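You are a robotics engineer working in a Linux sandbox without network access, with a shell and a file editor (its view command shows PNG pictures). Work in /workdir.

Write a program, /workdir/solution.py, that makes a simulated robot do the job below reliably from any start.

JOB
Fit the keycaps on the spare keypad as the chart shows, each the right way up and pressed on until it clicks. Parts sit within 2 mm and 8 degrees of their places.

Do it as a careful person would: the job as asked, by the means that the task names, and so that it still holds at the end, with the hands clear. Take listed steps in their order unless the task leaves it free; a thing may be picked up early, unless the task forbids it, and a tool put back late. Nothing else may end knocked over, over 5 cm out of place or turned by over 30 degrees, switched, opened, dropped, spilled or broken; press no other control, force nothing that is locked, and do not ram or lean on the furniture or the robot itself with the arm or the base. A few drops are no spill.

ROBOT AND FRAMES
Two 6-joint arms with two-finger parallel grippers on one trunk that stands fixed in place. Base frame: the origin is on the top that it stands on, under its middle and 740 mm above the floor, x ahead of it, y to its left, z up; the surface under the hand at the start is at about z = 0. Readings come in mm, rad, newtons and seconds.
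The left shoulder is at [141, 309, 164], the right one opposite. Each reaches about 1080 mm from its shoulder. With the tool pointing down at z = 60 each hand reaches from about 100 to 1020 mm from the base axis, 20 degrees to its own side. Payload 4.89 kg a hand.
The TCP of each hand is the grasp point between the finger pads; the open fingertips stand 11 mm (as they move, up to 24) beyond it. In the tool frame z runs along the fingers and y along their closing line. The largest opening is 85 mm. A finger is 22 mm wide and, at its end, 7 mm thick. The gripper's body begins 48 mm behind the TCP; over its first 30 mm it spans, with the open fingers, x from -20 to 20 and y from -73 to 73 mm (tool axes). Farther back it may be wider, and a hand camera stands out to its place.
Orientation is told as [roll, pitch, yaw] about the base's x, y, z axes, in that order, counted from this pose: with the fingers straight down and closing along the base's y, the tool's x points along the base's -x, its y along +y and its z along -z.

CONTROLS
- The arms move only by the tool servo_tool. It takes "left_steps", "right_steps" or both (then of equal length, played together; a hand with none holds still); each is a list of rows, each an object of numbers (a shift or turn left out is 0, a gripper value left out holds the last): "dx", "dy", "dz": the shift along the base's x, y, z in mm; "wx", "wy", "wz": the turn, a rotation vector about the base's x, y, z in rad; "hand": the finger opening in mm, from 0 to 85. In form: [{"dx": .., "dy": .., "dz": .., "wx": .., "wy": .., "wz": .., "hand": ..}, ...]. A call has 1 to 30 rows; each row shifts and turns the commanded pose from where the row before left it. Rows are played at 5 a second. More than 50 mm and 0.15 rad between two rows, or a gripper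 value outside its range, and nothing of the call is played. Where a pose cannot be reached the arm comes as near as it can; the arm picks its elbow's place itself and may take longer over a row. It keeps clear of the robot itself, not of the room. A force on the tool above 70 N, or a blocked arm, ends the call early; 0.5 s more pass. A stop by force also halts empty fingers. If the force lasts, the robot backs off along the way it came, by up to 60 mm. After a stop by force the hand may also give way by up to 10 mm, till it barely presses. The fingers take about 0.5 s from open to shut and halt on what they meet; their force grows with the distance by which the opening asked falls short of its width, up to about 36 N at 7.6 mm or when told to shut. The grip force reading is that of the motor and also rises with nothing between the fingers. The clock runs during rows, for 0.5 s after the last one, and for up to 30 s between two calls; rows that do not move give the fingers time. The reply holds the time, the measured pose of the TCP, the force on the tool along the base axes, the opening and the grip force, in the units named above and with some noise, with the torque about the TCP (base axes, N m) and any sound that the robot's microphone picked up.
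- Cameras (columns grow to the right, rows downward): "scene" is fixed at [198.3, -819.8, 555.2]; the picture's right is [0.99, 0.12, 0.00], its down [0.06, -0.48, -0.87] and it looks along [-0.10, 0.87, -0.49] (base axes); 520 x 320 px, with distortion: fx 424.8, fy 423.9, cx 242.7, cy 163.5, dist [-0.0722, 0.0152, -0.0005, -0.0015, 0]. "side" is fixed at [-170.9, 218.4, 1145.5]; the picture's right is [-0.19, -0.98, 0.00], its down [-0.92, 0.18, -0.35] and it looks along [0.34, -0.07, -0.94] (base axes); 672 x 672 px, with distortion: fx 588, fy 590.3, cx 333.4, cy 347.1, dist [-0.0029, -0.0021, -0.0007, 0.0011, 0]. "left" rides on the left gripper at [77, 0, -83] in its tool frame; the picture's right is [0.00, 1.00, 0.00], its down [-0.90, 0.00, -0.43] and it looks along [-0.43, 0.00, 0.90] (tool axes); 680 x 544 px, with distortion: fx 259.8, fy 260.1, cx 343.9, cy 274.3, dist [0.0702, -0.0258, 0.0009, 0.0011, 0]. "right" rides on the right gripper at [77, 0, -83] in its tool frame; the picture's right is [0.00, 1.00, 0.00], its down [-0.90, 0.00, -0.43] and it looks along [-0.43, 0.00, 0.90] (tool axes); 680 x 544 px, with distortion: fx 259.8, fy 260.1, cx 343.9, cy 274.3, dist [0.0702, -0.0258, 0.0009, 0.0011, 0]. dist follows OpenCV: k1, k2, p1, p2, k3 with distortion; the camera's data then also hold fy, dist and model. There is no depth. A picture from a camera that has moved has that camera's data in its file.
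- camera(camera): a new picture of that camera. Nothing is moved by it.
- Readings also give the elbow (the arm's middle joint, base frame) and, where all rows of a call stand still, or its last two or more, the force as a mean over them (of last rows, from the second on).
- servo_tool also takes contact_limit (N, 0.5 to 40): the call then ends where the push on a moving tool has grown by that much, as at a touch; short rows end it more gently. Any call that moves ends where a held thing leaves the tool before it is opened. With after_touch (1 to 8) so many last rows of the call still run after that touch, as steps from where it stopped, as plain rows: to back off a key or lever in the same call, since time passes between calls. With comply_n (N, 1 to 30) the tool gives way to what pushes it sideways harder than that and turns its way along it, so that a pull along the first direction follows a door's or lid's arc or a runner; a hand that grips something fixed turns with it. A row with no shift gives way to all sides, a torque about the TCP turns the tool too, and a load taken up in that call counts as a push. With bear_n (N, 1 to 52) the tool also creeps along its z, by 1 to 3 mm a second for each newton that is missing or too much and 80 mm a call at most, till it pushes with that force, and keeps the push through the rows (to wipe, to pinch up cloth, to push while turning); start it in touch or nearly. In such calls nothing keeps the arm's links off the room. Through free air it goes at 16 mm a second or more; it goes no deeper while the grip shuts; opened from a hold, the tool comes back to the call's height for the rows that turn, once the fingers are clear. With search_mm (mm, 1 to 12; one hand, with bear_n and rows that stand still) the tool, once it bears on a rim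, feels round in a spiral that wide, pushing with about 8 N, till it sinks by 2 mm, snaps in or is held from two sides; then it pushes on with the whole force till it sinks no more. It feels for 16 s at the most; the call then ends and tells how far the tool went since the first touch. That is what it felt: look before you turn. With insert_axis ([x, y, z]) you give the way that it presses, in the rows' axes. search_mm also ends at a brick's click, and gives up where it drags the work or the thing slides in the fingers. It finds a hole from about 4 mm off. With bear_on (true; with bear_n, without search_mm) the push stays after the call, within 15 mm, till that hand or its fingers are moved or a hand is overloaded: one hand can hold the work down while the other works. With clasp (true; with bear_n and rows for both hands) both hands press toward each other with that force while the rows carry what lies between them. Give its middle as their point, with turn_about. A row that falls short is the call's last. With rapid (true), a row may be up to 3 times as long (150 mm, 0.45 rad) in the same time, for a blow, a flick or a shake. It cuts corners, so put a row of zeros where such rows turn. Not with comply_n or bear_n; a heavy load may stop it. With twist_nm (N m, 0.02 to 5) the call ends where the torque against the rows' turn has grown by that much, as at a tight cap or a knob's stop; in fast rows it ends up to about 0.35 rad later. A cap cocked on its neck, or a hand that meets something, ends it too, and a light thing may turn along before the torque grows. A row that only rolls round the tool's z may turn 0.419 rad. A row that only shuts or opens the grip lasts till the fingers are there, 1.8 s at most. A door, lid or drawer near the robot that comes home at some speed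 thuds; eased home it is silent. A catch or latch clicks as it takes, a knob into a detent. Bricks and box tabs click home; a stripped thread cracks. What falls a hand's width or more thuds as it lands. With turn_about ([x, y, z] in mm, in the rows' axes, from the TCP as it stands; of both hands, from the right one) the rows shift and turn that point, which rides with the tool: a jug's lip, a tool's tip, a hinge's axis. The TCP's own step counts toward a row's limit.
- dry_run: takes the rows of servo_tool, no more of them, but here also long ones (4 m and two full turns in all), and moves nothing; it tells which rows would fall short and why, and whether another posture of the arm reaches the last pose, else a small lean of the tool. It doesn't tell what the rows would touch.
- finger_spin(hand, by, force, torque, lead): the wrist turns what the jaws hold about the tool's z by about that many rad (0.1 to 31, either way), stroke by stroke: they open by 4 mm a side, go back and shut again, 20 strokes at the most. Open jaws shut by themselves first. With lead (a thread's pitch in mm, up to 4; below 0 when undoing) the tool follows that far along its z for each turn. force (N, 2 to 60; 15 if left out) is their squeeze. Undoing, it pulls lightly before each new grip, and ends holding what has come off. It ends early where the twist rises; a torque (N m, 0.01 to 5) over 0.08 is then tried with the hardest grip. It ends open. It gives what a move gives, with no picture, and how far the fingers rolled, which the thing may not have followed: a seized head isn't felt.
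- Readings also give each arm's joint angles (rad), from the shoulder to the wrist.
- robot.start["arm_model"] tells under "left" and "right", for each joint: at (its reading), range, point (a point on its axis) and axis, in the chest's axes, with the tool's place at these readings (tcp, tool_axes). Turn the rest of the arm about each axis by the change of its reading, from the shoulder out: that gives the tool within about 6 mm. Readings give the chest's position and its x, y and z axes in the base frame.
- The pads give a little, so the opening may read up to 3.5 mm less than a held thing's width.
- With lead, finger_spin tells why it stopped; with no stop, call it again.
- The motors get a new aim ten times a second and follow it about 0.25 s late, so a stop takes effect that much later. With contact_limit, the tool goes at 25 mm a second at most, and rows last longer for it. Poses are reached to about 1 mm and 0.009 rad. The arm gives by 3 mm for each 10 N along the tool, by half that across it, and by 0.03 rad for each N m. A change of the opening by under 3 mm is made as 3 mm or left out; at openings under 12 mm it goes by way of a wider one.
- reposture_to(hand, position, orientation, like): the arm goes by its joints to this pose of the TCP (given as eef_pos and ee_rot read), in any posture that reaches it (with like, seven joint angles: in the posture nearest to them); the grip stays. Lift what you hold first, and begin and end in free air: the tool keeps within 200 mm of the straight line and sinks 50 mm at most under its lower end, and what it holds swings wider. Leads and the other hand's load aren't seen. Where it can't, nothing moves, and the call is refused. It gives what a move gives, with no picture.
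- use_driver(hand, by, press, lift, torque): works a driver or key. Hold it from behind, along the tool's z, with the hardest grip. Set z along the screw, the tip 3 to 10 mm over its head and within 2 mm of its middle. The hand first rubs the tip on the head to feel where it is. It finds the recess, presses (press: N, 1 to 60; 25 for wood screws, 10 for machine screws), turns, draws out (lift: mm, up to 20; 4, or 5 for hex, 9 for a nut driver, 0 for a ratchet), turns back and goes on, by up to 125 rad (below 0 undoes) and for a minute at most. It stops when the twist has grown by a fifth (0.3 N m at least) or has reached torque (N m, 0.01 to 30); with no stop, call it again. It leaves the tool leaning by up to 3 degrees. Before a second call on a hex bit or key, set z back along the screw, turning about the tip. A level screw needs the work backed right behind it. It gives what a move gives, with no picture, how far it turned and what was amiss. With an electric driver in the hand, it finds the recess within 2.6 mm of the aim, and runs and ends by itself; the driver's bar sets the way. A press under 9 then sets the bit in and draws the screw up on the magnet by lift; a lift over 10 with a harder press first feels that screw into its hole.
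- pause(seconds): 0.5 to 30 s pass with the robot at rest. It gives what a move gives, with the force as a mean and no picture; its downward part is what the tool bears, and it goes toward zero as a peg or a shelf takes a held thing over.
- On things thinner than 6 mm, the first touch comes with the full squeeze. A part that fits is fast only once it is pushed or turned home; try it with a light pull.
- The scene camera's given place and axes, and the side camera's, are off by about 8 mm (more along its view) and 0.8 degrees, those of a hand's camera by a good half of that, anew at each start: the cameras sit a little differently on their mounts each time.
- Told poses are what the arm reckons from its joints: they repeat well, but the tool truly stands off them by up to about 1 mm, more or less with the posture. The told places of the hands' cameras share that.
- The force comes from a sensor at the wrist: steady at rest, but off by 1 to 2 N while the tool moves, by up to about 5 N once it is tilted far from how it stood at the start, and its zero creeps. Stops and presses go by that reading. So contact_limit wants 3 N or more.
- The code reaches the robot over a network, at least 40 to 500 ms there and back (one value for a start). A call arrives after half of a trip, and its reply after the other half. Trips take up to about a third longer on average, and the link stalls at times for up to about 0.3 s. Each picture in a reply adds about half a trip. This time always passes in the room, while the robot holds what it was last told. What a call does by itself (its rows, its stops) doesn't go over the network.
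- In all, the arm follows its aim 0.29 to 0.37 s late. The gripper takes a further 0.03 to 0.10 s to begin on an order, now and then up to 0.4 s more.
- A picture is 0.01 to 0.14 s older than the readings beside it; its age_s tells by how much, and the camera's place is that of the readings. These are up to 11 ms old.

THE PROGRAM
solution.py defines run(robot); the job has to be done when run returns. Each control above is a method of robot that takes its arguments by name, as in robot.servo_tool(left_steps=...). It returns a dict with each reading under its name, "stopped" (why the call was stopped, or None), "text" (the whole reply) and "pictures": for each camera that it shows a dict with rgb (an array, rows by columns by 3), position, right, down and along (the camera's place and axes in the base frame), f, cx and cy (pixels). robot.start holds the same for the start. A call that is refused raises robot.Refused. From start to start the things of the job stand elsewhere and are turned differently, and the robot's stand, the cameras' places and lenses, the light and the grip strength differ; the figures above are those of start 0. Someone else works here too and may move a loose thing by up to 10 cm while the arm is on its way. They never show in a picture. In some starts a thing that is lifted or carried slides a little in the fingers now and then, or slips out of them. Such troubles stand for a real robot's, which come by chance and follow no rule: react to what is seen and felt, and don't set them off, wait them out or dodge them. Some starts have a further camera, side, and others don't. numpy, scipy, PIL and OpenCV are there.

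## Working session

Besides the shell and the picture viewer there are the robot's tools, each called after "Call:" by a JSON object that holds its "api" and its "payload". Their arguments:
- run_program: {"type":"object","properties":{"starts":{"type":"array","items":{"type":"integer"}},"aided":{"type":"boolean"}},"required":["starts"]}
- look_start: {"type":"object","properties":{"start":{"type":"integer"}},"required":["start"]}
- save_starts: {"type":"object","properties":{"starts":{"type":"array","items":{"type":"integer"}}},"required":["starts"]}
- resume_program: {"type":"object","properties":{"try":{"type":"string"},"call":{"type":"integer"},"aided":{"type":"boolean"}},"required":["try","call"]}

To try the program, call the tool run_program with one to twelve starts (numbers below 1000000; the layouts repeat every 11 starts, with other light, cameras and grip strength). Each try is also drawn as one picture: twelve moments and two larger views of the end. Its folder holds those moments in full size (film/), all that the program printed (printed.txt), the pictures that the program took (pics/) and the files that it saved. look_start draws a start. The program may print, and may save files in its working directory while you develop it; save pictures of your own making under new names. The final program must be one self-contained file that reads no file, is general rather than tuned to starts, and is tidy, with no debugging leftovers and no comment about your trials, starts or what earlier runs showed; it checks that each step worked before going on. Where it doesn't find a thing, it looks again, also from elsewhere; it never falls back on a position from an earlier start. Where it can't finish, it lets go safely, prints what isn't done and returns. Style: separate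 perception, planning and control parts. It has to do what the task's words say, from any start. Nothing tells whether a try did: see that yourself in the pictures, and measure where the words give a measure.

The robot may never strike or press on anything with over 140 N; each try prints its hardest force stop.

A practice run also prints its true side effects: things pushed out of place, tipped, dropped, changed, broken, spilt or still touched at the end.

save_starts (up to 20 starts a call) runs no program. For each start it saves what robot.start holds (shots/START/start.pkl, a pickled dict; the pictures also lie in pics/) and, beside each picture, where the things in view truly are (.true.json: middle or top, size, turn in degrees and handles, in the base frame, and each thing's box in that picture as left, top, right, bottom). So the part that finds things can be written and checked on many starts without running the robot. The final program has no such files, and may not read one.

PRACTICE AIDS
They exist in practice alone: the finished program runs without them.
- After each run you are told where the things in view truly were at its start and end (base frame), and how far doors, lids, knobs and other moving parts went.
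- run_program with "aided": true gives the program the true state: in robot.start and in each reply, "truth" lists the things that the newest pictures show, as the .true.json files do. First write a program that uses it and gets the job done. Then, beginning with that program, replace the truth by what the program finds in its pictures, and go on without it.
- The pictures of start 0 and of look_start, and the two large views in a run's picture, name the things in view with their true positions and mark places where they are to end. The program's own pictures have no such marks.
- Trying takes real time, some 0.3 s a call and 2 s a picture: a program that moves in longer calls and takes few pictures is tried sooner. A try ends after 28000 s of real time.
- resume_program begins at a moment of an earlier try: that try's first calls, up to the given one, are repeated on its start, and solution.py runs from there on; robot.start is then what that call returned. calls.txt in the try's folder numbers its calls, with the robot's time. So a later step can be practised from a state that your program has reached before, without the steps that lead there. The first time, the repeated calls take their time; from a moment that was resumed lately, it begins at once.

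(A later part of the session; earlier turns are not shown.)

```bash
cd /workdir; cat src/c_plan.py
```

```text
# =============================================================================
# Planning
# =============================================================================

UPPER_ARM, FOREARM, WRIST_SIDE, WRIST_AHEAD, WRIST_TO_TCP = 425.0, 392.0, 134.0, 100.0, 242.0
JOINT_LOW = np.array([-2.93, -1.6, 0.2, -1.1, -2.9, -3.0])
JOINT_HIGH = np.array([2.93, 1.9, 2.82, 4.7, 2.9, 3.0])
GRIP_DEPTH = 5.5  # of the fingertips below a cap's top: they do not fit between the keys
APPROACH = 40.0  # from where a cap is looked at to where it is gripped
HOVER = 22.0  # of a carried cap over its fitted height
STEEPEST_LEAN = np.radians(57)  # of the tool when it sets a cap down
FACES = np.vstack([np.eye(3), -np.eye(3)])

# Ways to grip, in rows: face under one pad; skew, pitch and roll of the tool in degrees; offset along the pads;
# depth of the fingertips below the cap's highest point; opening beyond the cap's width.
PLAIN_GRIPS = grid(range(6), [0], [0], [0], [0, -6, 6], [GRIP_DEPTH], [12, 5])
TURNING_GRIPS = grid(range(6), [0], [-35, -42, 48, 55], [0], [0, -2.5, 2.5, -5, 5], [11], [12, 5])
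LEANING_GRIPS = grid(range(6), [0], [0, -15, 15, -22, 22, -30, 30, -45, 45], [0, -12, 12], [0, -6, 6, -11, 11], [11], [12, 5])
SHALLOW_GRIPS = grid(range(6), [0], [0, -20, 20], [0], [0, -4, 4, -8, 8], [3.5, 5.5, 8, 11], [8, 4])
SKEWED_GRIPS = grid(range(6), [-40, -25, -12, 12, 25, 40], [0, -20, 20], [0], [0, -6, 6, -11, 11], [5.5, 11], [5])
TURN_COST = 150  # awkwardness of each quarter turn that a cap still needs after it is set down


def solve_arm(hand, poses):
    """Joint angles for tool poses, and the links as capsules (start, end, radius).

    The yaw of a pose is not wrapped: it also tells how far the wrist is wound.
    A pose out of reach gets angles outside the joints' ranges.
    """
    mirror = MIRROR[hand]
    axes = tool_axes(poses)
    tool_x, tool_z = axes[:, :, 0] * mirror, axes[:, :, 2] * mirror
    wrist = poses[:, :3] * mirror - WRIST_TO_TCP * tool_z - ARM_BASE
    radius = np.maximum(np.hypot(wrist[:, 0], wrist[:, 1]), WRIST_SIDE)
    pan = wrap(np.arctan2(wrist[:, 1], wrist[:, 0]) - np.arcsin(WRIST_SIDE / radius))
    ahead = np.stack([np.cos(pan), np.sin(pan), 0 * pan], 1)
    side = np.cross(UP, ahead)
    lean = np.arctan2(-(tool_z * ahead).sum(1), -tool_z[:, 2])
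    link = ahead * np.cos(lean)[:, None] - UP * np.sin(lean)[:, None]
    knee = wrist - WRIST_AHEAD * link
    out, high = (knee * ahead).sum(1), knee[:, 2]
    bend = np.arccos(np.clip((out**2 + high**2 - UPPER_ARM**2 - FOREARM**2) / (2 * UPPER_ARM * FOREARM), -1, 1))
    lift = np.arctan2(out, high) - np.arctan2(FOREARM * np.sin(bend), UPPER_ARM + FOREARM * np.cos(bend))
    wound = pan - mirror[1] * poses[:, 5]
    spin = wound + wrap(np.arctan2((np.cross(tool_x, link) * tool_z).sum(1), -(link * tool_x).sum(1)) - wound)
    joints = np.stack([pan, lift, bend, lift + bend - lean, np.arccos((tool_z * side).sum(1)), spin], 1)
    elbow = UPPER_ARM * (ahead * np.sin(lift)[:, None] + UP * np.cos(lift)[:, None])
    links = {
        "column": (0 * side - 100 * UP, 0 * side + 20 * UP, 60),
        "shoulder": (38 * side, 158 * side, 60),
        "upper arm": (138 * side, 138 * side + 0.94 * elbow, 50),
        "elbow": (elbow + 27 * side, elbow + 147 * side, 55),
        "forearm": (elbow + 7 * side, knee - 127 * side, 40),
        "wrist 1": (knee - 147 * side, knee - 7 * side, 40),
        "wrist 2": (knee - 10 * link, wrist + 10 * link, 40),
    }
    return joints, {name: ((a + ARM_BASE) * mirror, (b + ARM_BASE) * mirror, r) for name, (a, b, r) in links.items()}


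def unwound(hand, poses):
    """The same poses with their yaw counted so that the wrist is wound least."""
    spin = solve_arm(hand, poses)[0][:, 5]
    return np.column_stack([poses[:, :5], poses[:, 5] + MIRROR[hand][1] * (spin - wrap(spin))])


def travel(start, goals):
    """A measure of the way between poses that counts height and turns too."""
    return np.linalg.norm((goals - start) * [1, 1, 2, 150, 150, 60], axis=-1)


def swung_out(hand, pan):
    """Pose high over the table with the arm turned on its base by pan."""
    c, s, mirror = np.cos(pan), np.sin(pan), MIRROR[hand]
    place = ARM_BASE + [400 * c - WRIST_SIDE * s, 400 * s + WRIST_SIDE * c, 236]
    return make_pose(*(place * mirror), yaw=mirror[1] * pan)


def tip_reach(opening):
    """How far the fingertips, which swing on links, stand beyond the TCP."""
    return TIP_REACH - 57.2 + np.sqrt(57.5**2 - (opening / 2 - 5.7) ** 2)


def finger_points(opening):
    """Points on the outline of both fingers, in the tool's frame."""
    outline = np.vstack([grid(np.linspace(-11, 11, 9), [0, 1]), grid([-11, 11], [0.25, 0.5, 0.75])])
    return np.array([(x, sign * (opening / 2 + y * (12.3 if back else 7.5)), tip_reach(opening) - back)
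                     for back in (0, 5, 13, 24, 37) for x, y in outline for sign in (-1, 1)])


def gripper_spheres(opening):
    """Middles and radii of spheres that cover the gripper behind its fingers, with its camera."""
    half = opening / 2
    spheres = [(0, 0, z, 41) for z in range(-115, -270, -30)] + [(82, 0, -94, 20), (55, 0, -110, 9)]
    for sign in (-1, 1):
        spheres += [(-45, 8 * sign, z, 18) for z in (-88, -105)]
        spheres += [(0, sign * y, z, 11) for y, z in np.linspace((half + 22, -24), (56 + half / 6, -64), 4)]
        spheres += [(x, sign * y, z, 10) for x in (-10, 10) for y, z in np.linspace((half + 6, -18), (14, -62), 4)]
        spheres += [(0, sign * 46, -72, 11), (0, sign * 24, -80, 21)]
    spheres = np.array(spheres, float)
    return spheres[:, :3], spheres[:, 3]


def cap_points(name):
    half = cap_size(name) / 2
    return grid(*(np.linspace(-h, h, 2 + int(h // 8)) for h in half))


def sweep(start, end):
    """Closely spaced poses from one pose to another."""
    change = end - start
    count = max(np.linalg.norm(change[:3]) / 7, np.linalg.norm(change[3:]) / 0.06)
    return np.linspace(start, end, int(count) + 2)


def look_poses(point, yaws, pitches, distances, spots):
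    """Poses whose camera has the point at one of the spots (right, down, per unit of depth) and distances."""
    rows = grid(yaws, pitches, distances, range(len(spots)))
    poses = np.column_stack([np.zeros((len(rows), 4)), rows[:, 1], rows[:, 0]])
    rays = np.column_stack([spots, np.ones(len(spots))])[rows[:, 3].astype(int)]
    in_tool = apply(CAMERA_IN_TOOL, rays * rows[:, 2:3] / np.linalg.norm(rays, axis=1, keepdims=True))
    poses[:, :3] = point - np.einsum("nij,nj->ni", tool_axes(poses), in_tool)
    return poses


def turns_after_landing(name, held):
    """Quarter turns that a cap lacks to stand upright, once set on the table with each of its FACES up.

    There is a row for each frame of the cap in the tool's; a landing that the hand has no room for counts as infinite.
    """
    heights = np.abs(FACES) @ cap_size(name) / 2
    ups = held[:, :3, :3] @ FACES.T
    middles, radii = gripper_spheres(32)
    points = np.vstack([middles, grid([-11, 11], [-20, 20], [TIP_REACH])])
    clear = (points - held[:, None, :3, 3]) @ ups + heights > np.r_[radii + CAP_HEIGHT + 4, np.ones(4)][:, None]
    turns = np.where(heights > CAP_WIDTH, 3, 1 - FACES[:, 2])
    return np.where(clear.all(1) & (-ups[:, 2] > np.cos(STEEPEST_LEAN)), turns, np.inf)


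def grip_frames(cap, grips):
    """Tool frames for rows of ways to grip a cap, and the cap's width between the pads."""
    face, skew, pitch, roll, offset, depth, spare = grips.T
    size, normal = cap_size(cap.name), FACES[face.astype(int)] @ cap.frame[:3, :3].T
    heading = np.arctan2(-normal[:, 0], normal[:, 1]) + np.radians(skew)
    upright = Rotation.from_euler("ZX", np.column_stack([heading, np.arcsin(np.clip(normal[:, 2], -1, 1))]))
    along, _, above = upright.as_matrix().transpose(2, 0, 1)
    _, width, height = (np.abs(upright.inv().as_matrix() @ cap.frame[:3, :3]) @ size).T
    axes = (upright * Rotation.from_euler("YX", np.radians(np.column_stack([pitch, roll])))).as_matrix() @ TOOL_DOWN
    tips = cap.middle + offset[:, None] * along + (height / 2 - depth)[:, None] * above
    dip = 11 * np.abs(axes[:, 2, 0]) + (width + spare + 15) / 2 * np.abs(axes[:, 2, 1])
    tips[:, 2] = np.maximum(tips[:, 2], dip + 2.5)
    frames = np.tile(np.eye(4), (len(grips), 1, 1))
    frames[:, :3, :3], frames[:, :3, 3] = axes, tips - tip_reach(width)[:, None] * axes[:, :, 2]
    return frames, width


@dataclass
class Load:
    """A cap in the fingers and its frame in the tool's."""
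    name: str
    frame: np.ndarray

    def poses(self, frames):
        """Tool poses that bring the cap to the frames."""
        return tool_poses(frames @ inverse(self.frame))


@dataclass
class Grasp:
    """A way to take a cap. A direct one holds it so that it can be fitted; the awkwardness of a plain one is 0."""
    pose: np.ndarray
    width: float
    opening: float
    awkwardness: float
    direct: bool


class Planner:
    """Tells how much room one arm has among the things of the scene, and finds ways for it."""

    def __init__(self, scene, hand, idle_pose):
        self.scene, self.hand = scene, hand
        self.idle = solve_arm("left" if hand == "right" else "right", idle_pose[None])[1]
        self.random = np.random.default_rng(0)

    def room(self, poses, opening, load=None, spare=None, touching=False):
        """For each pose the least clearance beyond the safety margins; below 0 it is too tight.

        The spare cap is no obstacle; when touching, nothing low is one for the fingers.
        """
        poses = np.atleast_2d(poses)
        joints, links = solve_arm(self.hand, poses)
        turn = tool_axes(poses).transpose(0, 2, 1)
        middles, radii = gripper_spheres(opening)
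        fine = finger_points(opening)
        if load is not None:
            fine = np.vstack([fine, apply(load.frame, cap_points(load.name))])
        fine, gripper = (points @ turn + poses[:, None, :3] for points in (fine, middles))

        def beads(name, count):
            start, end, radius = links[name]
            return np.linspace(start, end, count).transpose(1, 0, 2), np.full(count, radius)

        def joined(*groups):
            return np.concatenate([g[0] for g in groups], 1), np.concatenate([g[1] for g in groups])

        def from_links(points, chosen):
            return np.min([segment_distance(points, a[:, None], b[:, None]) - r for a, b, r in chosen], 0)

        hand = joined((fine[:, ::7], np.zeros(fine[:, ::7].shape[1])), (gripper, radii))
        wrist = joined(beads("wrist 1", 5), beads("wrist 2", 5))
        whole = joined(hand, wrist, beads("forearm", 10), beads("elbow", 3), beads("upper arm", 9))
        own = [links[name] for name in ("column", "shoulder", "upper arm")]
        gaps = [
            300 * np.minimum(joints - JOINT_LOW, JOINT_HIGH - joints),
            from_links(hand[0], own) - hand[1] - 26,
            from_links(wrist[0], own) - wrist[1] - 40,
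            self.scene.bases_distance(hand[0], 100) - hand[1] - 18,
            from_links(whole[0], self.idle.values()) - whole[1] - 20,
            self.scene.mast_distance(whole[0]) - whole[1] - 5,
            self.scene.chart_distance(whole[0]) - whole[1] - 12,
            self.scene.keypad_distance(gripper) - radii - 5,
            gripper[..., 2] - radii - CAP_HEIGHT - 4,
        ]
        room = np.min([gap.min(1) for gap in gaps], 0)
        low = fine[..., 2].min(1) < FITTED_TOP + 2 * CAP_HEIGHT
        if low.any() and not touching:
            each_key = spare is not None and spare.on_keypad
            near = np.minimum(self.scene.keypad_distance(fine[low], each_key), self.scene.caps_distance(fine[low], spare))
            room[low] = np.minimum(room[low], near.min(1) - 1)
        return room

    def grasps(self, cap):
        """Ways in which this arm can take the cap; the more awkward kinds only if there are few others."""
        found = []
        if cap.stands:
            found = [grasp for grasp in self._grasps(cap, PLAIN_GRIPS, True)
                     if self.can_fit(Load(cap.name, inverse(tool_frame(grasp.pose)) @ cap.frame))]
        if cap.on_keypad:
            kinds = (SHALLOW_GRIPS, SKEWED_GRIPS)
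        else:
            kinds = (LEANING_GRIPS, SKEWED_GRIPS) if cap.stands else (TURNING_GRIPS, LEANING_GRIPS, SKEWED_GRIPS)
        for grips in kinds:
            if sum(grasp.awkwardness < self.scene.FAILURE_COST for grasp in found) < 4:
                found += self._grasps(cap, grips, False)
        return found

    def _grasps(self, cap, grips, direct):
        """Those of the ways to grip that hold enough of the cap, allow to set it down, and have room."""
        size = cap_size(cap.name)
        grips = grips[np.abs(FACES[grips[:, 0].astype(int)] @ cap.frame[2, :3]) < 0.65]
        frames, width = grip_frames(cap, grips)
        held = np.linalg.inv(frames) @ cap.frame
        body = placed(grid(*[np.linspace(-0.45, 0.45, 10)] * 3) * size, held)
        covered = (np.abs(body[..., 0]) < 11) & (body[..., 2] < tip_reach(width)[:, None])
        area = covered.mean(1) * size.prod() / width
        turns = turns_after_landing(cap.name, held).min(1)
        poses = unwound(self.hand, tool_poses(frames))
        _, skew, pitch, roll, offset, _, spare = grips.T
        opening = np.ceil(width + spare - 0.1)
        room = np.where((area > 35) & np.isfinite(turns), np.inf, 0)
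        for value, way in itertools.product(np.unique(opening), (0, APPROACH / 2, APPROACH)):
            chosen = (opening == value) & (room > 0)
            if chosen.any():
                room[chosen] = np.minimum(room[chosen], self.room(backed(poses[chosen], way), value, spare=cap))
        awkwardness = (2 * np.abs(skew) + np.abs(pitch) + 2.5 * np.abs(roll) + 2 * np.abs(offset) + 8 * (spare < 8)
                       + 6 * (width > CAP_WIDTH + 1) + 3 * np.maximum(5 - room, 0) + np.maximum(80 - area, 0)
                       + (0 if direct else 40 + TURN_COST * turns) + self.scene.failure_costs(poses))
        return [Grasp(poses[i], width[i], opening[i], awkwardness[i], direct) for i in np.flatnonzero(room > 0)]

    def awkwardness(self, cap):
        return min((grasp.awkwardness for grasp in self.grasps(cap)), default=np.inf)

    def can_fit(self, load):
        over_seat = frame([0, 0, HOVER]) @ self.scene.seat(load.name)
        hover = unwound(self.hand, load.poses(over_seat[None]))[0]
        return self.room(np.array([hover, raised(hover, -HOVER)]), CAP_WIDTH + 6, touching=True).min() > 0

    def rests(self, load, start):
        """Poses that set the carried cap down on a free spot, as near upright as may be, and the cap as it then lies.

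        The nearest come first, but for those from which this arm could not turn the cap further.
        """
        size = cap_size(load.name)
        spots = grid(np.arange(40, 400, 30), np.arange(-330, 331, 30), [CAP_HEIGHT / 2])
        spots = spots[np.minimum(self.scene.caps_distance(spots), self.scene.keypad_distance(spots)) > 30 + size.max() / 2]
        plain = [self.room(unwound(self.hand, np.column_stack([spots + 25 * UP, np.tile(yaw * UP, (len(spots), 1))])), 32)
                 for yaw in np.arange(4) * np.pi / 2]
        spots = spots[np.sort(plain, 0)[1] > 8]
        turns = turns_after_landing(load.name, load.frame[None])[0][(CUBE_TURNS[:, 2] @ FACES.T).argmax(1)]
        frames = np.array([frame([*spot[:2], np.abs(turn[2]) @ size / 2], turn)
                           for turn in CUBE_TURNS[turns == turns.min()] for spot in spots]).reshape(-1, 4, 4)
        poses = unwound(self.hand, load.poses(frames))
        room = np.min([self.room(backed(poses, way), 55, load) for way in (0, APPROACH)], 0)
        others = []
        for i in np.argsort(np.where(room > 0, travel(start, poses), np.inf))[:(room > 0).sum()]:
            cap = Cap(load.name, frames[i])
            if cap.stands or self._can_turn(cap, turns.min()):
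                yield poses[i], cap
            else:
                others.append((poses[i], cap))
        yield from others

    def _can_turn(self, cap, turns):
        return any(grasp.awkwardness < TURN_COST * turns - 20 for grasp in self._grasps(cap, TURNING_GRIPS, False))

    def viewpoints(self, point, taken, start):
        """Poses that show a point from close by; first those that are farthest from above and from the eyes taken."""
        poses = look_poses(point, np.arange(12) * np.pi / 6, [-0.55, -0.3, 0, 0.3], [165, 215],
                           [(0, -0.25), (0, -0.7), (-0.6, -0.25), (0.6, -0.25)])
        poses = unwound(self.hand, poses)
        poses = poses[self.room(poses, 34) > 5]
        eyes = np.array([(tool_frame(pose) @ CAMERA_IN_TOOL)[:3, 3] for pose in poses]).reshape(-1, 3)
        rays = np.vstack([eyes, point + UP, *taken]) - point
        lengths = np.linalg.norm(rays, axis=1)
        rays, avoided = np.split(rays / lengths[:, None], [len(eyes)])
        novelty = np.linalg.norm(rays[:, None] - avoided, axis=-1).min(1)
        merit = np.minimum(novelty, 0.75) - lengths[:len(eyes)] / 500 - travel(start, poses) / 3000
        shown = [i for i in np.argsort(-merit) if novelty[i] > 0.2 and rays[i, 2] > 0.6]
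        return [poses[i] for i in shown[:60] if self.scene.in_sight(eyes[i], point + [[0, 0, 0], [0, 0, 10]]).all()]

    def lookouts(self, points, interest, start):
        """Poses high over the table that show the most interesting points, best first."""
        uniform = self.random.uniform
        poses = uniform((0, -420, 90, 0, -0.3, -np.pi), (400, 420, 230, 0, 0.5, np.pi), (700, 6))
        poses = unwound(self.hand, poses)
        poses = poses[self.room(poses, 34) > 10]
        cameras = [tool_frame(pose) @ CAMERA_IN_TOOL for pose in poses]
        shown = np.array([in_free_field(camera, points) & legible(camera, points, 1.2) for camera in cameras])
        effort = 1 + travel(start, poses) / 1500
        best = np.argsort(-(shown @ interest) / effort)[:25]
        gain = [interest[shown[i]] @ self.scene.in_sight(cameras[i][:3, 3], points[shown[i]]) / effort[i] for i in best]
        return poses[best[np.argsort(gain)[::-1]]]

    def route(self, start, goal, opening, load=None, caution=0.0):
        """Poses to pass on the way to the goal, from a lazily checked roadmap; None if there is no way."""
        def room(poses):
            return self.room(poses, opening, load)

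        def passable(a, b, room_a, room_b):
            poses = sweep(a, b)
            travelled = np.linspace(0, 1, len(poses)) * travel(a, b)
            wanted = np.minimum(min(room_a, 4) - 0.5 + travelled / 20, min(room_b, 4) - 0.5 + travelled[::-1] / 20)
            return (room(poses) >= np.minimum(wanted, 3) + caution * (travelled > 30) * (travelled[::-1] > 30)).all()

        nodes = np.array([start, goal])
        for count in (0, 120, 500):
            nodes = np.vstack([nodes[:2], self._waypoints(start, goal, count)])
            rooms = room(nodes)
            keep = (rooms > 4 + caution) | (np.arange(len(nodes)) < 2)
            nodes, rooms = nodes[keep], rooms[keep]
            cost = travel(nodes[:, None], nodes) + 40
            checked = set()
            for _ in range(count + 1):
                before = dijkstra(cost, indices=0, return_predecessors=True)[1]
                if before[1] < 0:
                    break
                path = [1]
                while path[0] != 0:
                    path.insert(0, before[path[0]])
                for a, b in zip(path, path[1:]):
                    if (a, b) not in checked and not passable(nodes[a], nodes[b], rooms[a], rooms[b]):
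                        cost[a, b] = cost[b, a] = 0
                        break
                    checked.add((a, b))
                else:
                    return list(nodes[path[1:]])
        return None

    def _waypoints(self, start, goal, count):
        """Random poses, half of them near the straight way and half anywhere over the work area."""
        uniform = self.random.uniform
        ends = self.random.choice([0, 0, 1, 1, 0.25, 0.5, 0.75], (count, 1))
        poses = start + ends * (goal - start)
        poses[:, :2] += self.random.normal(size=(count, 2)) * uniform(10, 120, (count, 1))
        poses[:, 2] += self.random.choice([0, 0, 20, 60, 150], count)
        poses[1::2, :2] = uniform((100, -350), (380, 350), (count // 2, 2))
        poses[1::4, 2] = uniform(min(start[2], goal[2]), 400, len(poses[1::4]))
        poses[::3, 5] = start[5] + self.random.choice([0, 0.5, 1], len(poses[::3])) * (goal[5] - start[5])
        return poses
```

```bash
cd /workdir; cat src/d_control.py src/e_job.py
```

```text
# =============================================================================
# Control
# =============================================================================

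ROW_KEYS = ("dx", "dy", "dz", "wx", "wy", "wz")
ROWS_PER_CALL = 30
GATE_PAN, PARKED_PAN = -0.5, -2.8


class Blocked(Exception):
    """The arm met something where it expected free air."""


class Dropped(Exception):
    """The carried cap left the fingers."""


def eased(start, end, step):
    """Poses of a straight move that eases in and out, at most step mm apart, and a rest at its end."""
    change = end - start
    count = int(np.ceil(max(np.linalg.norm(change[:3]), 310 * np.abs(change[3:]).sum(), 1e-6) / step))
    return start + np.r_[0, np.arange(count) + 0.5, count, count][:, None] / count * change


def rows_along(poses):
    axes = tool_axes(poses)
    turns = Rotation.from_matrix(axes[1:] @ axes[:-1].transpose(0, 2, 1)).as_rotvec()
    return [dict(zip(ROW_KEYS, map(float, row))) for row in np.hstack([np.diff(poses[:, :3], axis=0), turns])]


class Arm:
    """Drives one arm with its gripper and its camera."""

    def __init__(self, robot, hand, scene):
        self.robot, self.hand = robot, hand
        other = "left" if hand == "right" else "right"
        self.planner = Planner(scene, hand, swung_out(other, PARKED_PAN))
        self.reply = robot.start
        self.mount = np.eye(4)
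        self.opening = 85.0
        self.load = None
        self.keypad = None
        self.clicks = 0

    def reading(self, name):
        return self.reply[f"{self.hand}_{name}"]

    @property
    def pose(self):
        pose = np.append(self.reading("eef_pos"), self.reading("ee_rot"))
        joints = self.reading("joint angles")
        wound = MIRROR[self.hand][1] * (joints[0] - joints[-1])
        pose[5] = wound + wrap(pose[5] - wound)
        return pose

    def look(self):
        return View(self.robot.camera(camera=self.hand)["pictures"][self.hand], self.mount)

    def play(self, rows, **options):
        """Plays rows; False if a force stopped them."""
        self.reply = self.robot.servo_tool(**{f"{self.hand}_steps": rows}, **options)
        self.clicks += sum(word in str(self.reply.get("heard")) for word in ("snap", "click"))
        if self.load is not None and self.reading("width") < self.opening - 5:
            raise Dropped(self.reply["stopped"])
        return not self.reply["stopped"]

    def grip(self, opening):
        """Asks for an opening and returns the one that the fingers came to."""
        self.play([{"hand": float(opening)}])
        self.opening = max(self.reading("width"), 0.0)
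        return self.opening

    def allows(self, rows):
        return not any("fall short" in key for key in self.robot.dry_run(**{f"{self.hand}_steps": rows}))

    def can_reach(self, goal):
        return self.allows(rows_along(np.linspace(self.pose, goal, 5)))

    def follow(self, poses):
        """Moves through free air; False if the robot would not go all the way."""
        rows = rows_along(poses)
        for first in range(0, len(rows), ROWS_PER_CALL):
            part = rows[first:first + ROWS_PER_CALL]
            if not self.allows(part):
                return False
            if not self.play(part):
                raise Blocked(self.reply["stopped"])
        return True

    def line(self, goal, step=42.0):
        return self.follow(eased(self.pose, goal, step))

    def feel(self, goal, step, force):
        """Moves straight and slowly until it is there (True) or touches something (False)."""
        count = int(min(np.ceil(np.linalg.norm((goal - self.pose)[:3]) / step), ROWS_PER_CALL - 1))
        return self.play(rows_along(np.linspace(self.pose, goal, max(count, 1) + 1)) + [{}], contact_limit=force)

    def settle(self, goal):
        """Takes out what is left of the error after a move."""
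        for _ in range(3):
            error = goal - self.pose
            if np.abs(error[:3]).max() < 0.25 and np.abs(error[3:]).max() < 0.008:
                return
            self.play(rows_along(eased(self.pose, goal, 10)))

    def go(self, goal):
        """Moves to a pose around whatever is in the way; False if there is no way."""
        for caution in (0, 12, 30):
            route = self.planner.route(self.pose, goal, self.opening, self.load, caution)
            if route is None:
                return False
            if all(self.line(via, self._step_to(via)) for via in route):
                return True
        return False

    def go_near(self, poses):
        """Moves to the nearest of the poses that can be reached with room to spare."""
        poses = unwound(self.hand, poses)
        room = self.planner.room(poses, self.opening, self.load)
        cost = travel(self.pose, poses) + 10 * np.maximum(15 - room, 0)
        return any(self.go(poses[i]) for i in np.argsort(np.where(room > 3, cost, np.inf))[:min(4, (room > 3).sum())])

    def _step_to(self, goal):
        room = self.planner.room(sweep(self.pose, goal), self.opening, self.load)
        return 42.0 if room.min() > 10 and self.load is None else 25.0

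    def swing(self, start, end):
        """Turns the whole arm on its base, high over the table."""
        pans = np.append(np.linspace(start, end, int(abs(end - start) / 0.09) + 2), end)
        poses = np.array([swung_out(self.hand, pan) for pan in pans])
        return self.line(poses[0]) and self.follow(poses)


# =============================================================================
# The job
# =============================================================================

CALIBRATION_VIEWS = (  # quarter turns, pitch, distance and spot in the picture
    (0, 0.0, 190, (0.0, -0.3)), (1, 0.0, 130, (0.25, -0.2)), (1, -0.3, 150, (-0.3, -0.5)),
    (2, 0.0, 190, (-0.5, -0.2)), (3, 0.0, 130, (-0.2, -0.4)), (3, 0.35, 170, (0.4, -0.2)),
)
FEELING_OFFSETS = np.vstack([[0, 0], 1.5 * np.eye(2), -1.5 * np.eye(2), 1.8 * SQUARE])
STIFFNESS = 2.7  # N for each mm that the tool is asked to go deeper
PRESS_FORCES = (26, 40, 52, 60)
TRIES_PER_CAP = 8


class Failure(Exception):
    """The job cannot go on."""


class Job:
    """One arm works at a time, while the other stands turned away from the table."""

    def __init__(self, robot):
        self.scene = Scene()
        self.arms = {hand: Arm(robot, hand, self.scene) for hand in ("right", "left")}
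        self.arm = self.arms["right"]
        self.missing = set(NAMES)
        self.tries = dict.fromkeys(NAMES, 0)

    def run(self):
        self.make_room()
        self.study_chart()
        self.find_keypad()
        self.calibrate()
        self.study_chart()
        self.survey()
        for turn in range(3):
            self.change_arms()
            if self.arm.keypad is None:
                self.calibrate()
            self.work(choosy=turn == 0)
            if not self.missing:
                self.inspect()
            if not self.missing:
                return

    # ---- Setting up ----

    def make_room(self):
        for arm in self.arms.values():
            arm.line(raised(arm.pose, swung_out(arm.hand, 0)[2] - arm.pose[2]))
            arm.grip(32)
        idle = self.arms["left"]
        if not idle.swing(min(GATE_PAN, idle.reading("joint angles")[0]), PARKED_PAN):
            raise Failure("the left arm cannot be turned away")

    def change_arms(self):
        leaving = self.arm
        if not (leaving.go(swung_out(leaving.hand, GATE_PAN)) and leaving.swing(GATE_PAN, PARKED_PAN)):
            raise Failure(f"the {leaving.hand} arm cannot be turned away")
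        self.arm = self.other_arm()
        if not self.arm.swing(PARKED_PAN, GATE_PAN):
            raise Failure(f"the {self.arm.hand} arm cannot be brought in")
        if self.arm.keypad is not None:
            self.scene.keypad = self.arm.keypad

    def other_arm(self):
        return next(arm for arm in self.arms.values() if arm is not self.arm)

    def study_chart(self):
        if self.scene.chart is not None:
            self.chart_view.frame = self.chart_view.told @ self.arm.mount
            self.scene.chart, _ = find_chart(self.chart_view)
            return
        for x, y in ((230, -30), (180, -180), (180, 140), (150, 0)):
            if self.arm.go(make_pose(x, y, 350, pitch=-0.7)):
                self.chart_view = self.arm.look()
                board, score = find_chart(self.chart_view)
                cells, worst = read_chart(self.chart_view, board)
                if score > 0.8 and worst > 0.7:
                    self.scene.chart, self.scene.cells = board, cells
                    return
        raise Failure("the chart cannot be read")

    def find_keypad(self):
        for y in (0, 200, -200):
            if self.arm.go_near(look_poses([180, y, 30], [-0.5, 0, 0.5, np.pi], [0], [300], [(0, -0.3)])):
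                field, score = find_key_field(self.arm.look(), level_frame(180, y, 0, 0), 160, np.pi / 4)
                if score > 0.9:
                    self.field = level_frame(*field[:2, 3], 0, yaw_of(field))
                    return
        raise Failure("the keypad was not found")

    def calibrate(self):
        """Finds the keypad and the camera's true mount together, from several looks at the bare stems."""
        arm, views = self.arm, []
        middle = self.field[:3, 3] + [0, 0, STEM_TOP]
        for farther in (1.0, 1.25):
            for quarter, pitch, distance, spot in CALIBRATION_VIEWS:
                yaws = quarter * np.pi / 2 + np.array([-0.4, 0, 0.4])
                if arm.go_near(look_poses(middle, yaws, [pitch], [distance * farther], [spot])):
                    views.append(arm.look())
            keypad, arm.mount, misfit = calibrate(views, self.field)
            if misfit < 0.6:
                for view in views:
                    view.frame = view.told @ arm.mount
                arm.keypad = self.scene.keypad = face_the_reader(views, keypad)
                trace("CAL", arm.hand, arm.keypad[:2, 3], np.degrees(yaw_of(arm.keypad)), misfit)
                return
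        raise Failure("the keypad cannot be measured")

    # ---- Finding caps ----

    def look_for_caps(self):
        view = self.arm.look()
        caps = [cap for cap in find_caps(view, self.scene) if cap.name in self.missing or cap.score < SURE]
        self.scene.note(caps)
        return view, caps

    def unseen(self):
        return self.missing - {cap.name for cap in self.scene.loose}

    def survey(self, around=(150, 0), spread=350, looks=6):
        """Looks over the table, first around a place, until every missing cap is known."""
        points = table_grid(25)
        points = points[self.scene.in_sight(np.array([150, 0, 600.0]), points)]
        interest = 1 / (1 + (np.linalg.norm(points[:, :2] - around, axis=1) / spread) ** 4)
        for _ in range(looks):
            if not self.unseen():
                return
            if any(self.arm.go(pose) for pose in self.arm.planner.lookouts(points, interest, self.arm.pose)[:4]):
                view, _ = self.look_for_caps()
                shown = in_free_field(view.frame, points) & legible(view.frame, points, 1.2)
                interest[shown & self.scene.in_sight(view.frame[:3, 3], points)] *= 0.05
                trace("survey", self.arm.pose, "unseen", sorted(self.unseen()))

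    # ---- Moving caps ----

    def work(self, choosy):
        """Fits the caps that this arm can take; a choosy arm leaves those that suit the other one better."""
        passed = []
        while self.missing:
            if self.unseen():
                self.survey()
            cap = self.next_cap(choosy, passed)
            if cap is None:
                return
            self.tries[cap.name] += 1
            try:
                if not self.handle(cap):
                    passed.append(cap.frame[:3, 3])
            except Dropped as trouble:
                trace("DROPPED", trouble, self.arm.pose, self.arm.reply["clock"], self.arm.reply.get("heard"))
                self.arm.look()
                self.arm.load = None
                self.arm.grip(32)
                self.survey(self.arm.pose[:2], 80, 3)

    def next_cap(self, choosy, passed):
        def awkwardness(arm, cap):
            return min((grasp.awkwardness for grasp in arm.planner.grasps(cap)), default=np.inf)

        waiting = [cap for cap in self.scene.loose if self.tries[cap.name] < TRIES_PER_CAP
                   and all(np.linalg.norm(cap.frame[:3, 3] - place) > 8 for place in passed)]
        waiting.sort(key=lambda cap: np.linalg.norm(cap.frame[:2, 3] - self.scene.keypad[:2, 3]))
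        best = (np.inf, None)
        for cap in waiting:
            own = awkwardness(self.arm, cap)
            if own < 10:
                return cap
            if own < best[0] and not (choosy and own > awkwardness(self.other_arm(), cap)):
                best = (own, cap)
        return best[1]

    def handle(self, cap):
        """Takes a cap to its stem or to a better spot; False if this arm cannot get at it."""
        found = self.approach(cap)
        if found is None:
            return False
        cap, grasp = found
        if cap is not None and self.take(cap, grasp):
            if not (grasp.direct and cap.score > SURE and self.fit()):
                self.set_down()
        return True

    def approach(self, cap):
        """Brings the open hand over the cap and finds it anew from close by."""
        arm, fresh = self.arm, False
        for _ in range(4):
            grasps = sorted(arm.planner.grasps(cap), key=lambda g: g.awkwardness + travel(arm.pose, backed(g.pose, APPROACH)) / 25)
            for grasp in grasps[:10]:
                over = backed(grasp.pose, APPROACH)
                near = fresh and travel(arm.pose, over) < 25
                if not fresh and not self.shows_well(over, cap):
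                    break
                if abs(arm.opening - grasp.opening) > 2:
                    arm.grip(grasp.opening)
                if arm.go(over) and arm.can_reach(grasp.pose):
                    if near or (fresh and not self.shows_well(over, cap)):
                        return cap, grasp
                    break
            else:
                return None
            if not self.shows_well(arm.pose, cap):
                poses = look_poses(cap.top, np.arange(12) * np.pi / 6, [-0.3, 0, 0.3, 0.6], [140, 190], [(0, -0.05), (-0.5, -0.3), (0.5, -0.3)])
                if not arm.go_near(poses[[self.shows_well(pose, cap) for pose in poses]]):
                    return None
            _, caps = self.look_for_caps()
            self.scene.forget(cap)
            cap = next((seen for seen in caps if seen.distance(cap) < 16), None)
            if cap is None:
                trace("not there")
                return None, None
            self.scene.loose = [old for old in self.scene.loose if old.distance(cap) > 16] + [cap]
            fresh = True
        return None

    def shows_well(self, pose, cap):
        camera = tool_frame(pose) @ CAMERA_IN_TOOL
        corners = apply(cap.frame, np.column_stack([SQUARE * 12, np.full(4, CAP_HEIGHT / 2)]))
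        return (in_free_field(camera, cap.top) and legible(camera, cap.top, 0.95)
                and self.scene.in_sight(camera[:3, 3], corners).all())

    def take(self, cap, grasp):
        arm = self.arm
        over = backed(grasp.pose, APPROACH)
        if arm.feel(grasp.pose, 4, 6):
            arm.settle(grasp.pose)
            held = inverse(tool_frame(arm.pose)) @ cap.frame
            held[1, 3] = 0
            width = arm.grip(0)
            trace("take", cap.name, round(cap.score, 3), cap.frame[:2, 3], "grasp", np.degrees(grasp.pose[3:]), grasp.direct, round(grasp.awkwardness), "width", width, arm.reply["clock"])
            if abs(width - grasp.width) < 3.5:
                self.scene.forget(cap)
                arm.load = Load(cap.name, held)
                arm.line(raised(over, 10) if grasp.direct else over, 25)
                return True
            arm.grip(grasp.opening)
        else:
            trace("touched on the way down", cap.name, arm.pose)
        self.scene.failed_grasps.append(grasp.pose)
        arm.line(over, 25)
        return False

    def set_down(self):
        """Puts the carried cap on a free spot, from which it can be taken anew."""
        arm = self.arm
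        for rest in arm.planner.rests(arm.load, arm.pose)[:8]:
            if arm.go(backed(rest, APPROACH)) and arm.can_reach(rest):
                arm.feel(backed(rest, 12), 4, 5) and arm.feel(raised(rest, -1), 1.5, 4)
                cap = Cap(arm.load.name, level_frame(*(tool_frame(rest) @ arm.load.frame)[:3, 3], yaw_of(tool_frame(rest) @ arm.load.frame)))
                trace("set down", cap.name, cap.frame[:2, 3], arm.pose[2] - rest[2])
                arm.load = None
                arm.grip(arm.opening + 10)
                arm.line(backed(rest, APPROACH), 25)
                self.scene.note([cap])
                return
        raise Failure("there is no place to put a cap down")

    # ---- Fitting ----

    def fit(self):
        """Puts the carried cap on its stem and presses it home; False if it is still in the fingers."""
        arm, name = self.arm, self.arm.load.name
        seat = self.scene.seat(name)

        def over_seat(height):
            pose = unwound(arm.hand, arm.load.poses((frame([0, 0, height]) @ seat)[None]))[0]
            return pose * [1, 1, 1, 0, 0, 1]

        if not arm.go(over_seat(HOVER)):
            return False
        view = arm.look()
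        tool = tool_frame(arm.pose)
        expected = Cap(name, tool @ arm.load.frame)
        seen = match_cap(view, expected, 4)
        shift = (inverse(tool) @ seen.frame - arm.load.frame)[:3, 3]
        trace("  in hand", shift, round(np.degrees(wrap(yaw_of(seen.frame) - yaw_of(expected.frame))), 1), round(seen.score, 3), "F", arm.reading("contact_force"))
        if seen.score < 0.7 or np.abs(shift).max() > 1.5:
            return False
        arm.load.frame[0, 3] += shift[0] / 2
        clicks = arm.clicks
        on_top = STEM_TOP + CAP_HEIGHT - FITTED_TOP
        for offset in FEELING_OFFSETS:
            aside = np.r_[offset, 0, 0, 0, 0]
            arm.line(over_seat(on_top + 2) + aside, 10)
            arm.settle(over_seat(on_top + 2) + aside)
            free = arm.feel(over_seat(GRIP_DEPTH + 1) + aside, 1, 4)
            depth = over_seat(on_top)[2] - arm.pose[2]
            trace("  insert", offset, free, round(depth, 1), (arm.pose - over_seat(0))[:2], "F", arm.reading("contact_force"))
            if depth > 2:
                break
        else:
            arm.line(over_seat(HOVER), 10)
            return False
        arm.load = None
        arm.grip(arm.opening + 6)
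        if self.press(name, clicks):
            self.missing.discard(name)
        return True

    def press(self, name, clicks):
        """Presses on a cap with the shut fingers, harder and harder, until it clicks."""
        arm = self.arm
        home = np.r_[self.scene.seat(name)[:2, 3], FITTED_TOP + TIP_REACH, 0, 0, arm.pose[5]]
        arm.line(raised(arm.pose, 14), 15)
        arm.grip(0)
        arm.feel(raised(home, -2), 1.5, 4)
        touch = arm.pose[2] - home[2]
        note = []
        if touch < 4:
            for force in PRESS_FORCES:
                if arm.clicks > clicks and note:
                    break
                deeper = (force - arm.reading("contact_force")[2]) / STIFFNESS
                arm.play([{"dz": -deeper / 4}] * 4 + [{}])
                note.append((arm.reading("contact_force")[2], round(arm.pose[2] - home[2], 1), arm.reply.get("heard")))
        trace("  press", round(touch, 1), note, arm.reply["clock"])
        arm.play([{"dz": 10.0}] * 4)
        return arm.clicks > clicks

    def inspect(self):
        """Looks at the keypad, and counts a cap as missing unless its legend shows in its place."""
        middle = self.scene.keypad[:3, 3] + [0, 0, FITTED_TOP]
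        self.arm.go_near(look_poses(middle, np.arange(8) * np.pi / 4, [0, 0.2], [150], [(0, -0.35)]))
        view = self.arm.look()
        out = []
        for name in NAMES:
            expected = Cap(name, self.scene.seat(name))
            seen = match_cap(view, expected, 2)
            out.append(f"{name}:{seen.score:.2f}/{seen.distance(expected):.1f}")
        trace("inspect", *out)


def trace(*words):
    np.set_printoptions(precision=1, suppress=True, linewidth=200)
    with open("trace.txt", "a") as file:
        print(*words, file=file)


def run(robot):
    job = Job(robot)
    try:
        job.run()
    except (Failure, Blocked, robot.Refused) as trouble:
        print("Stopped:", trouble)
    print("Not fitted:", sorted(job.missing))
```

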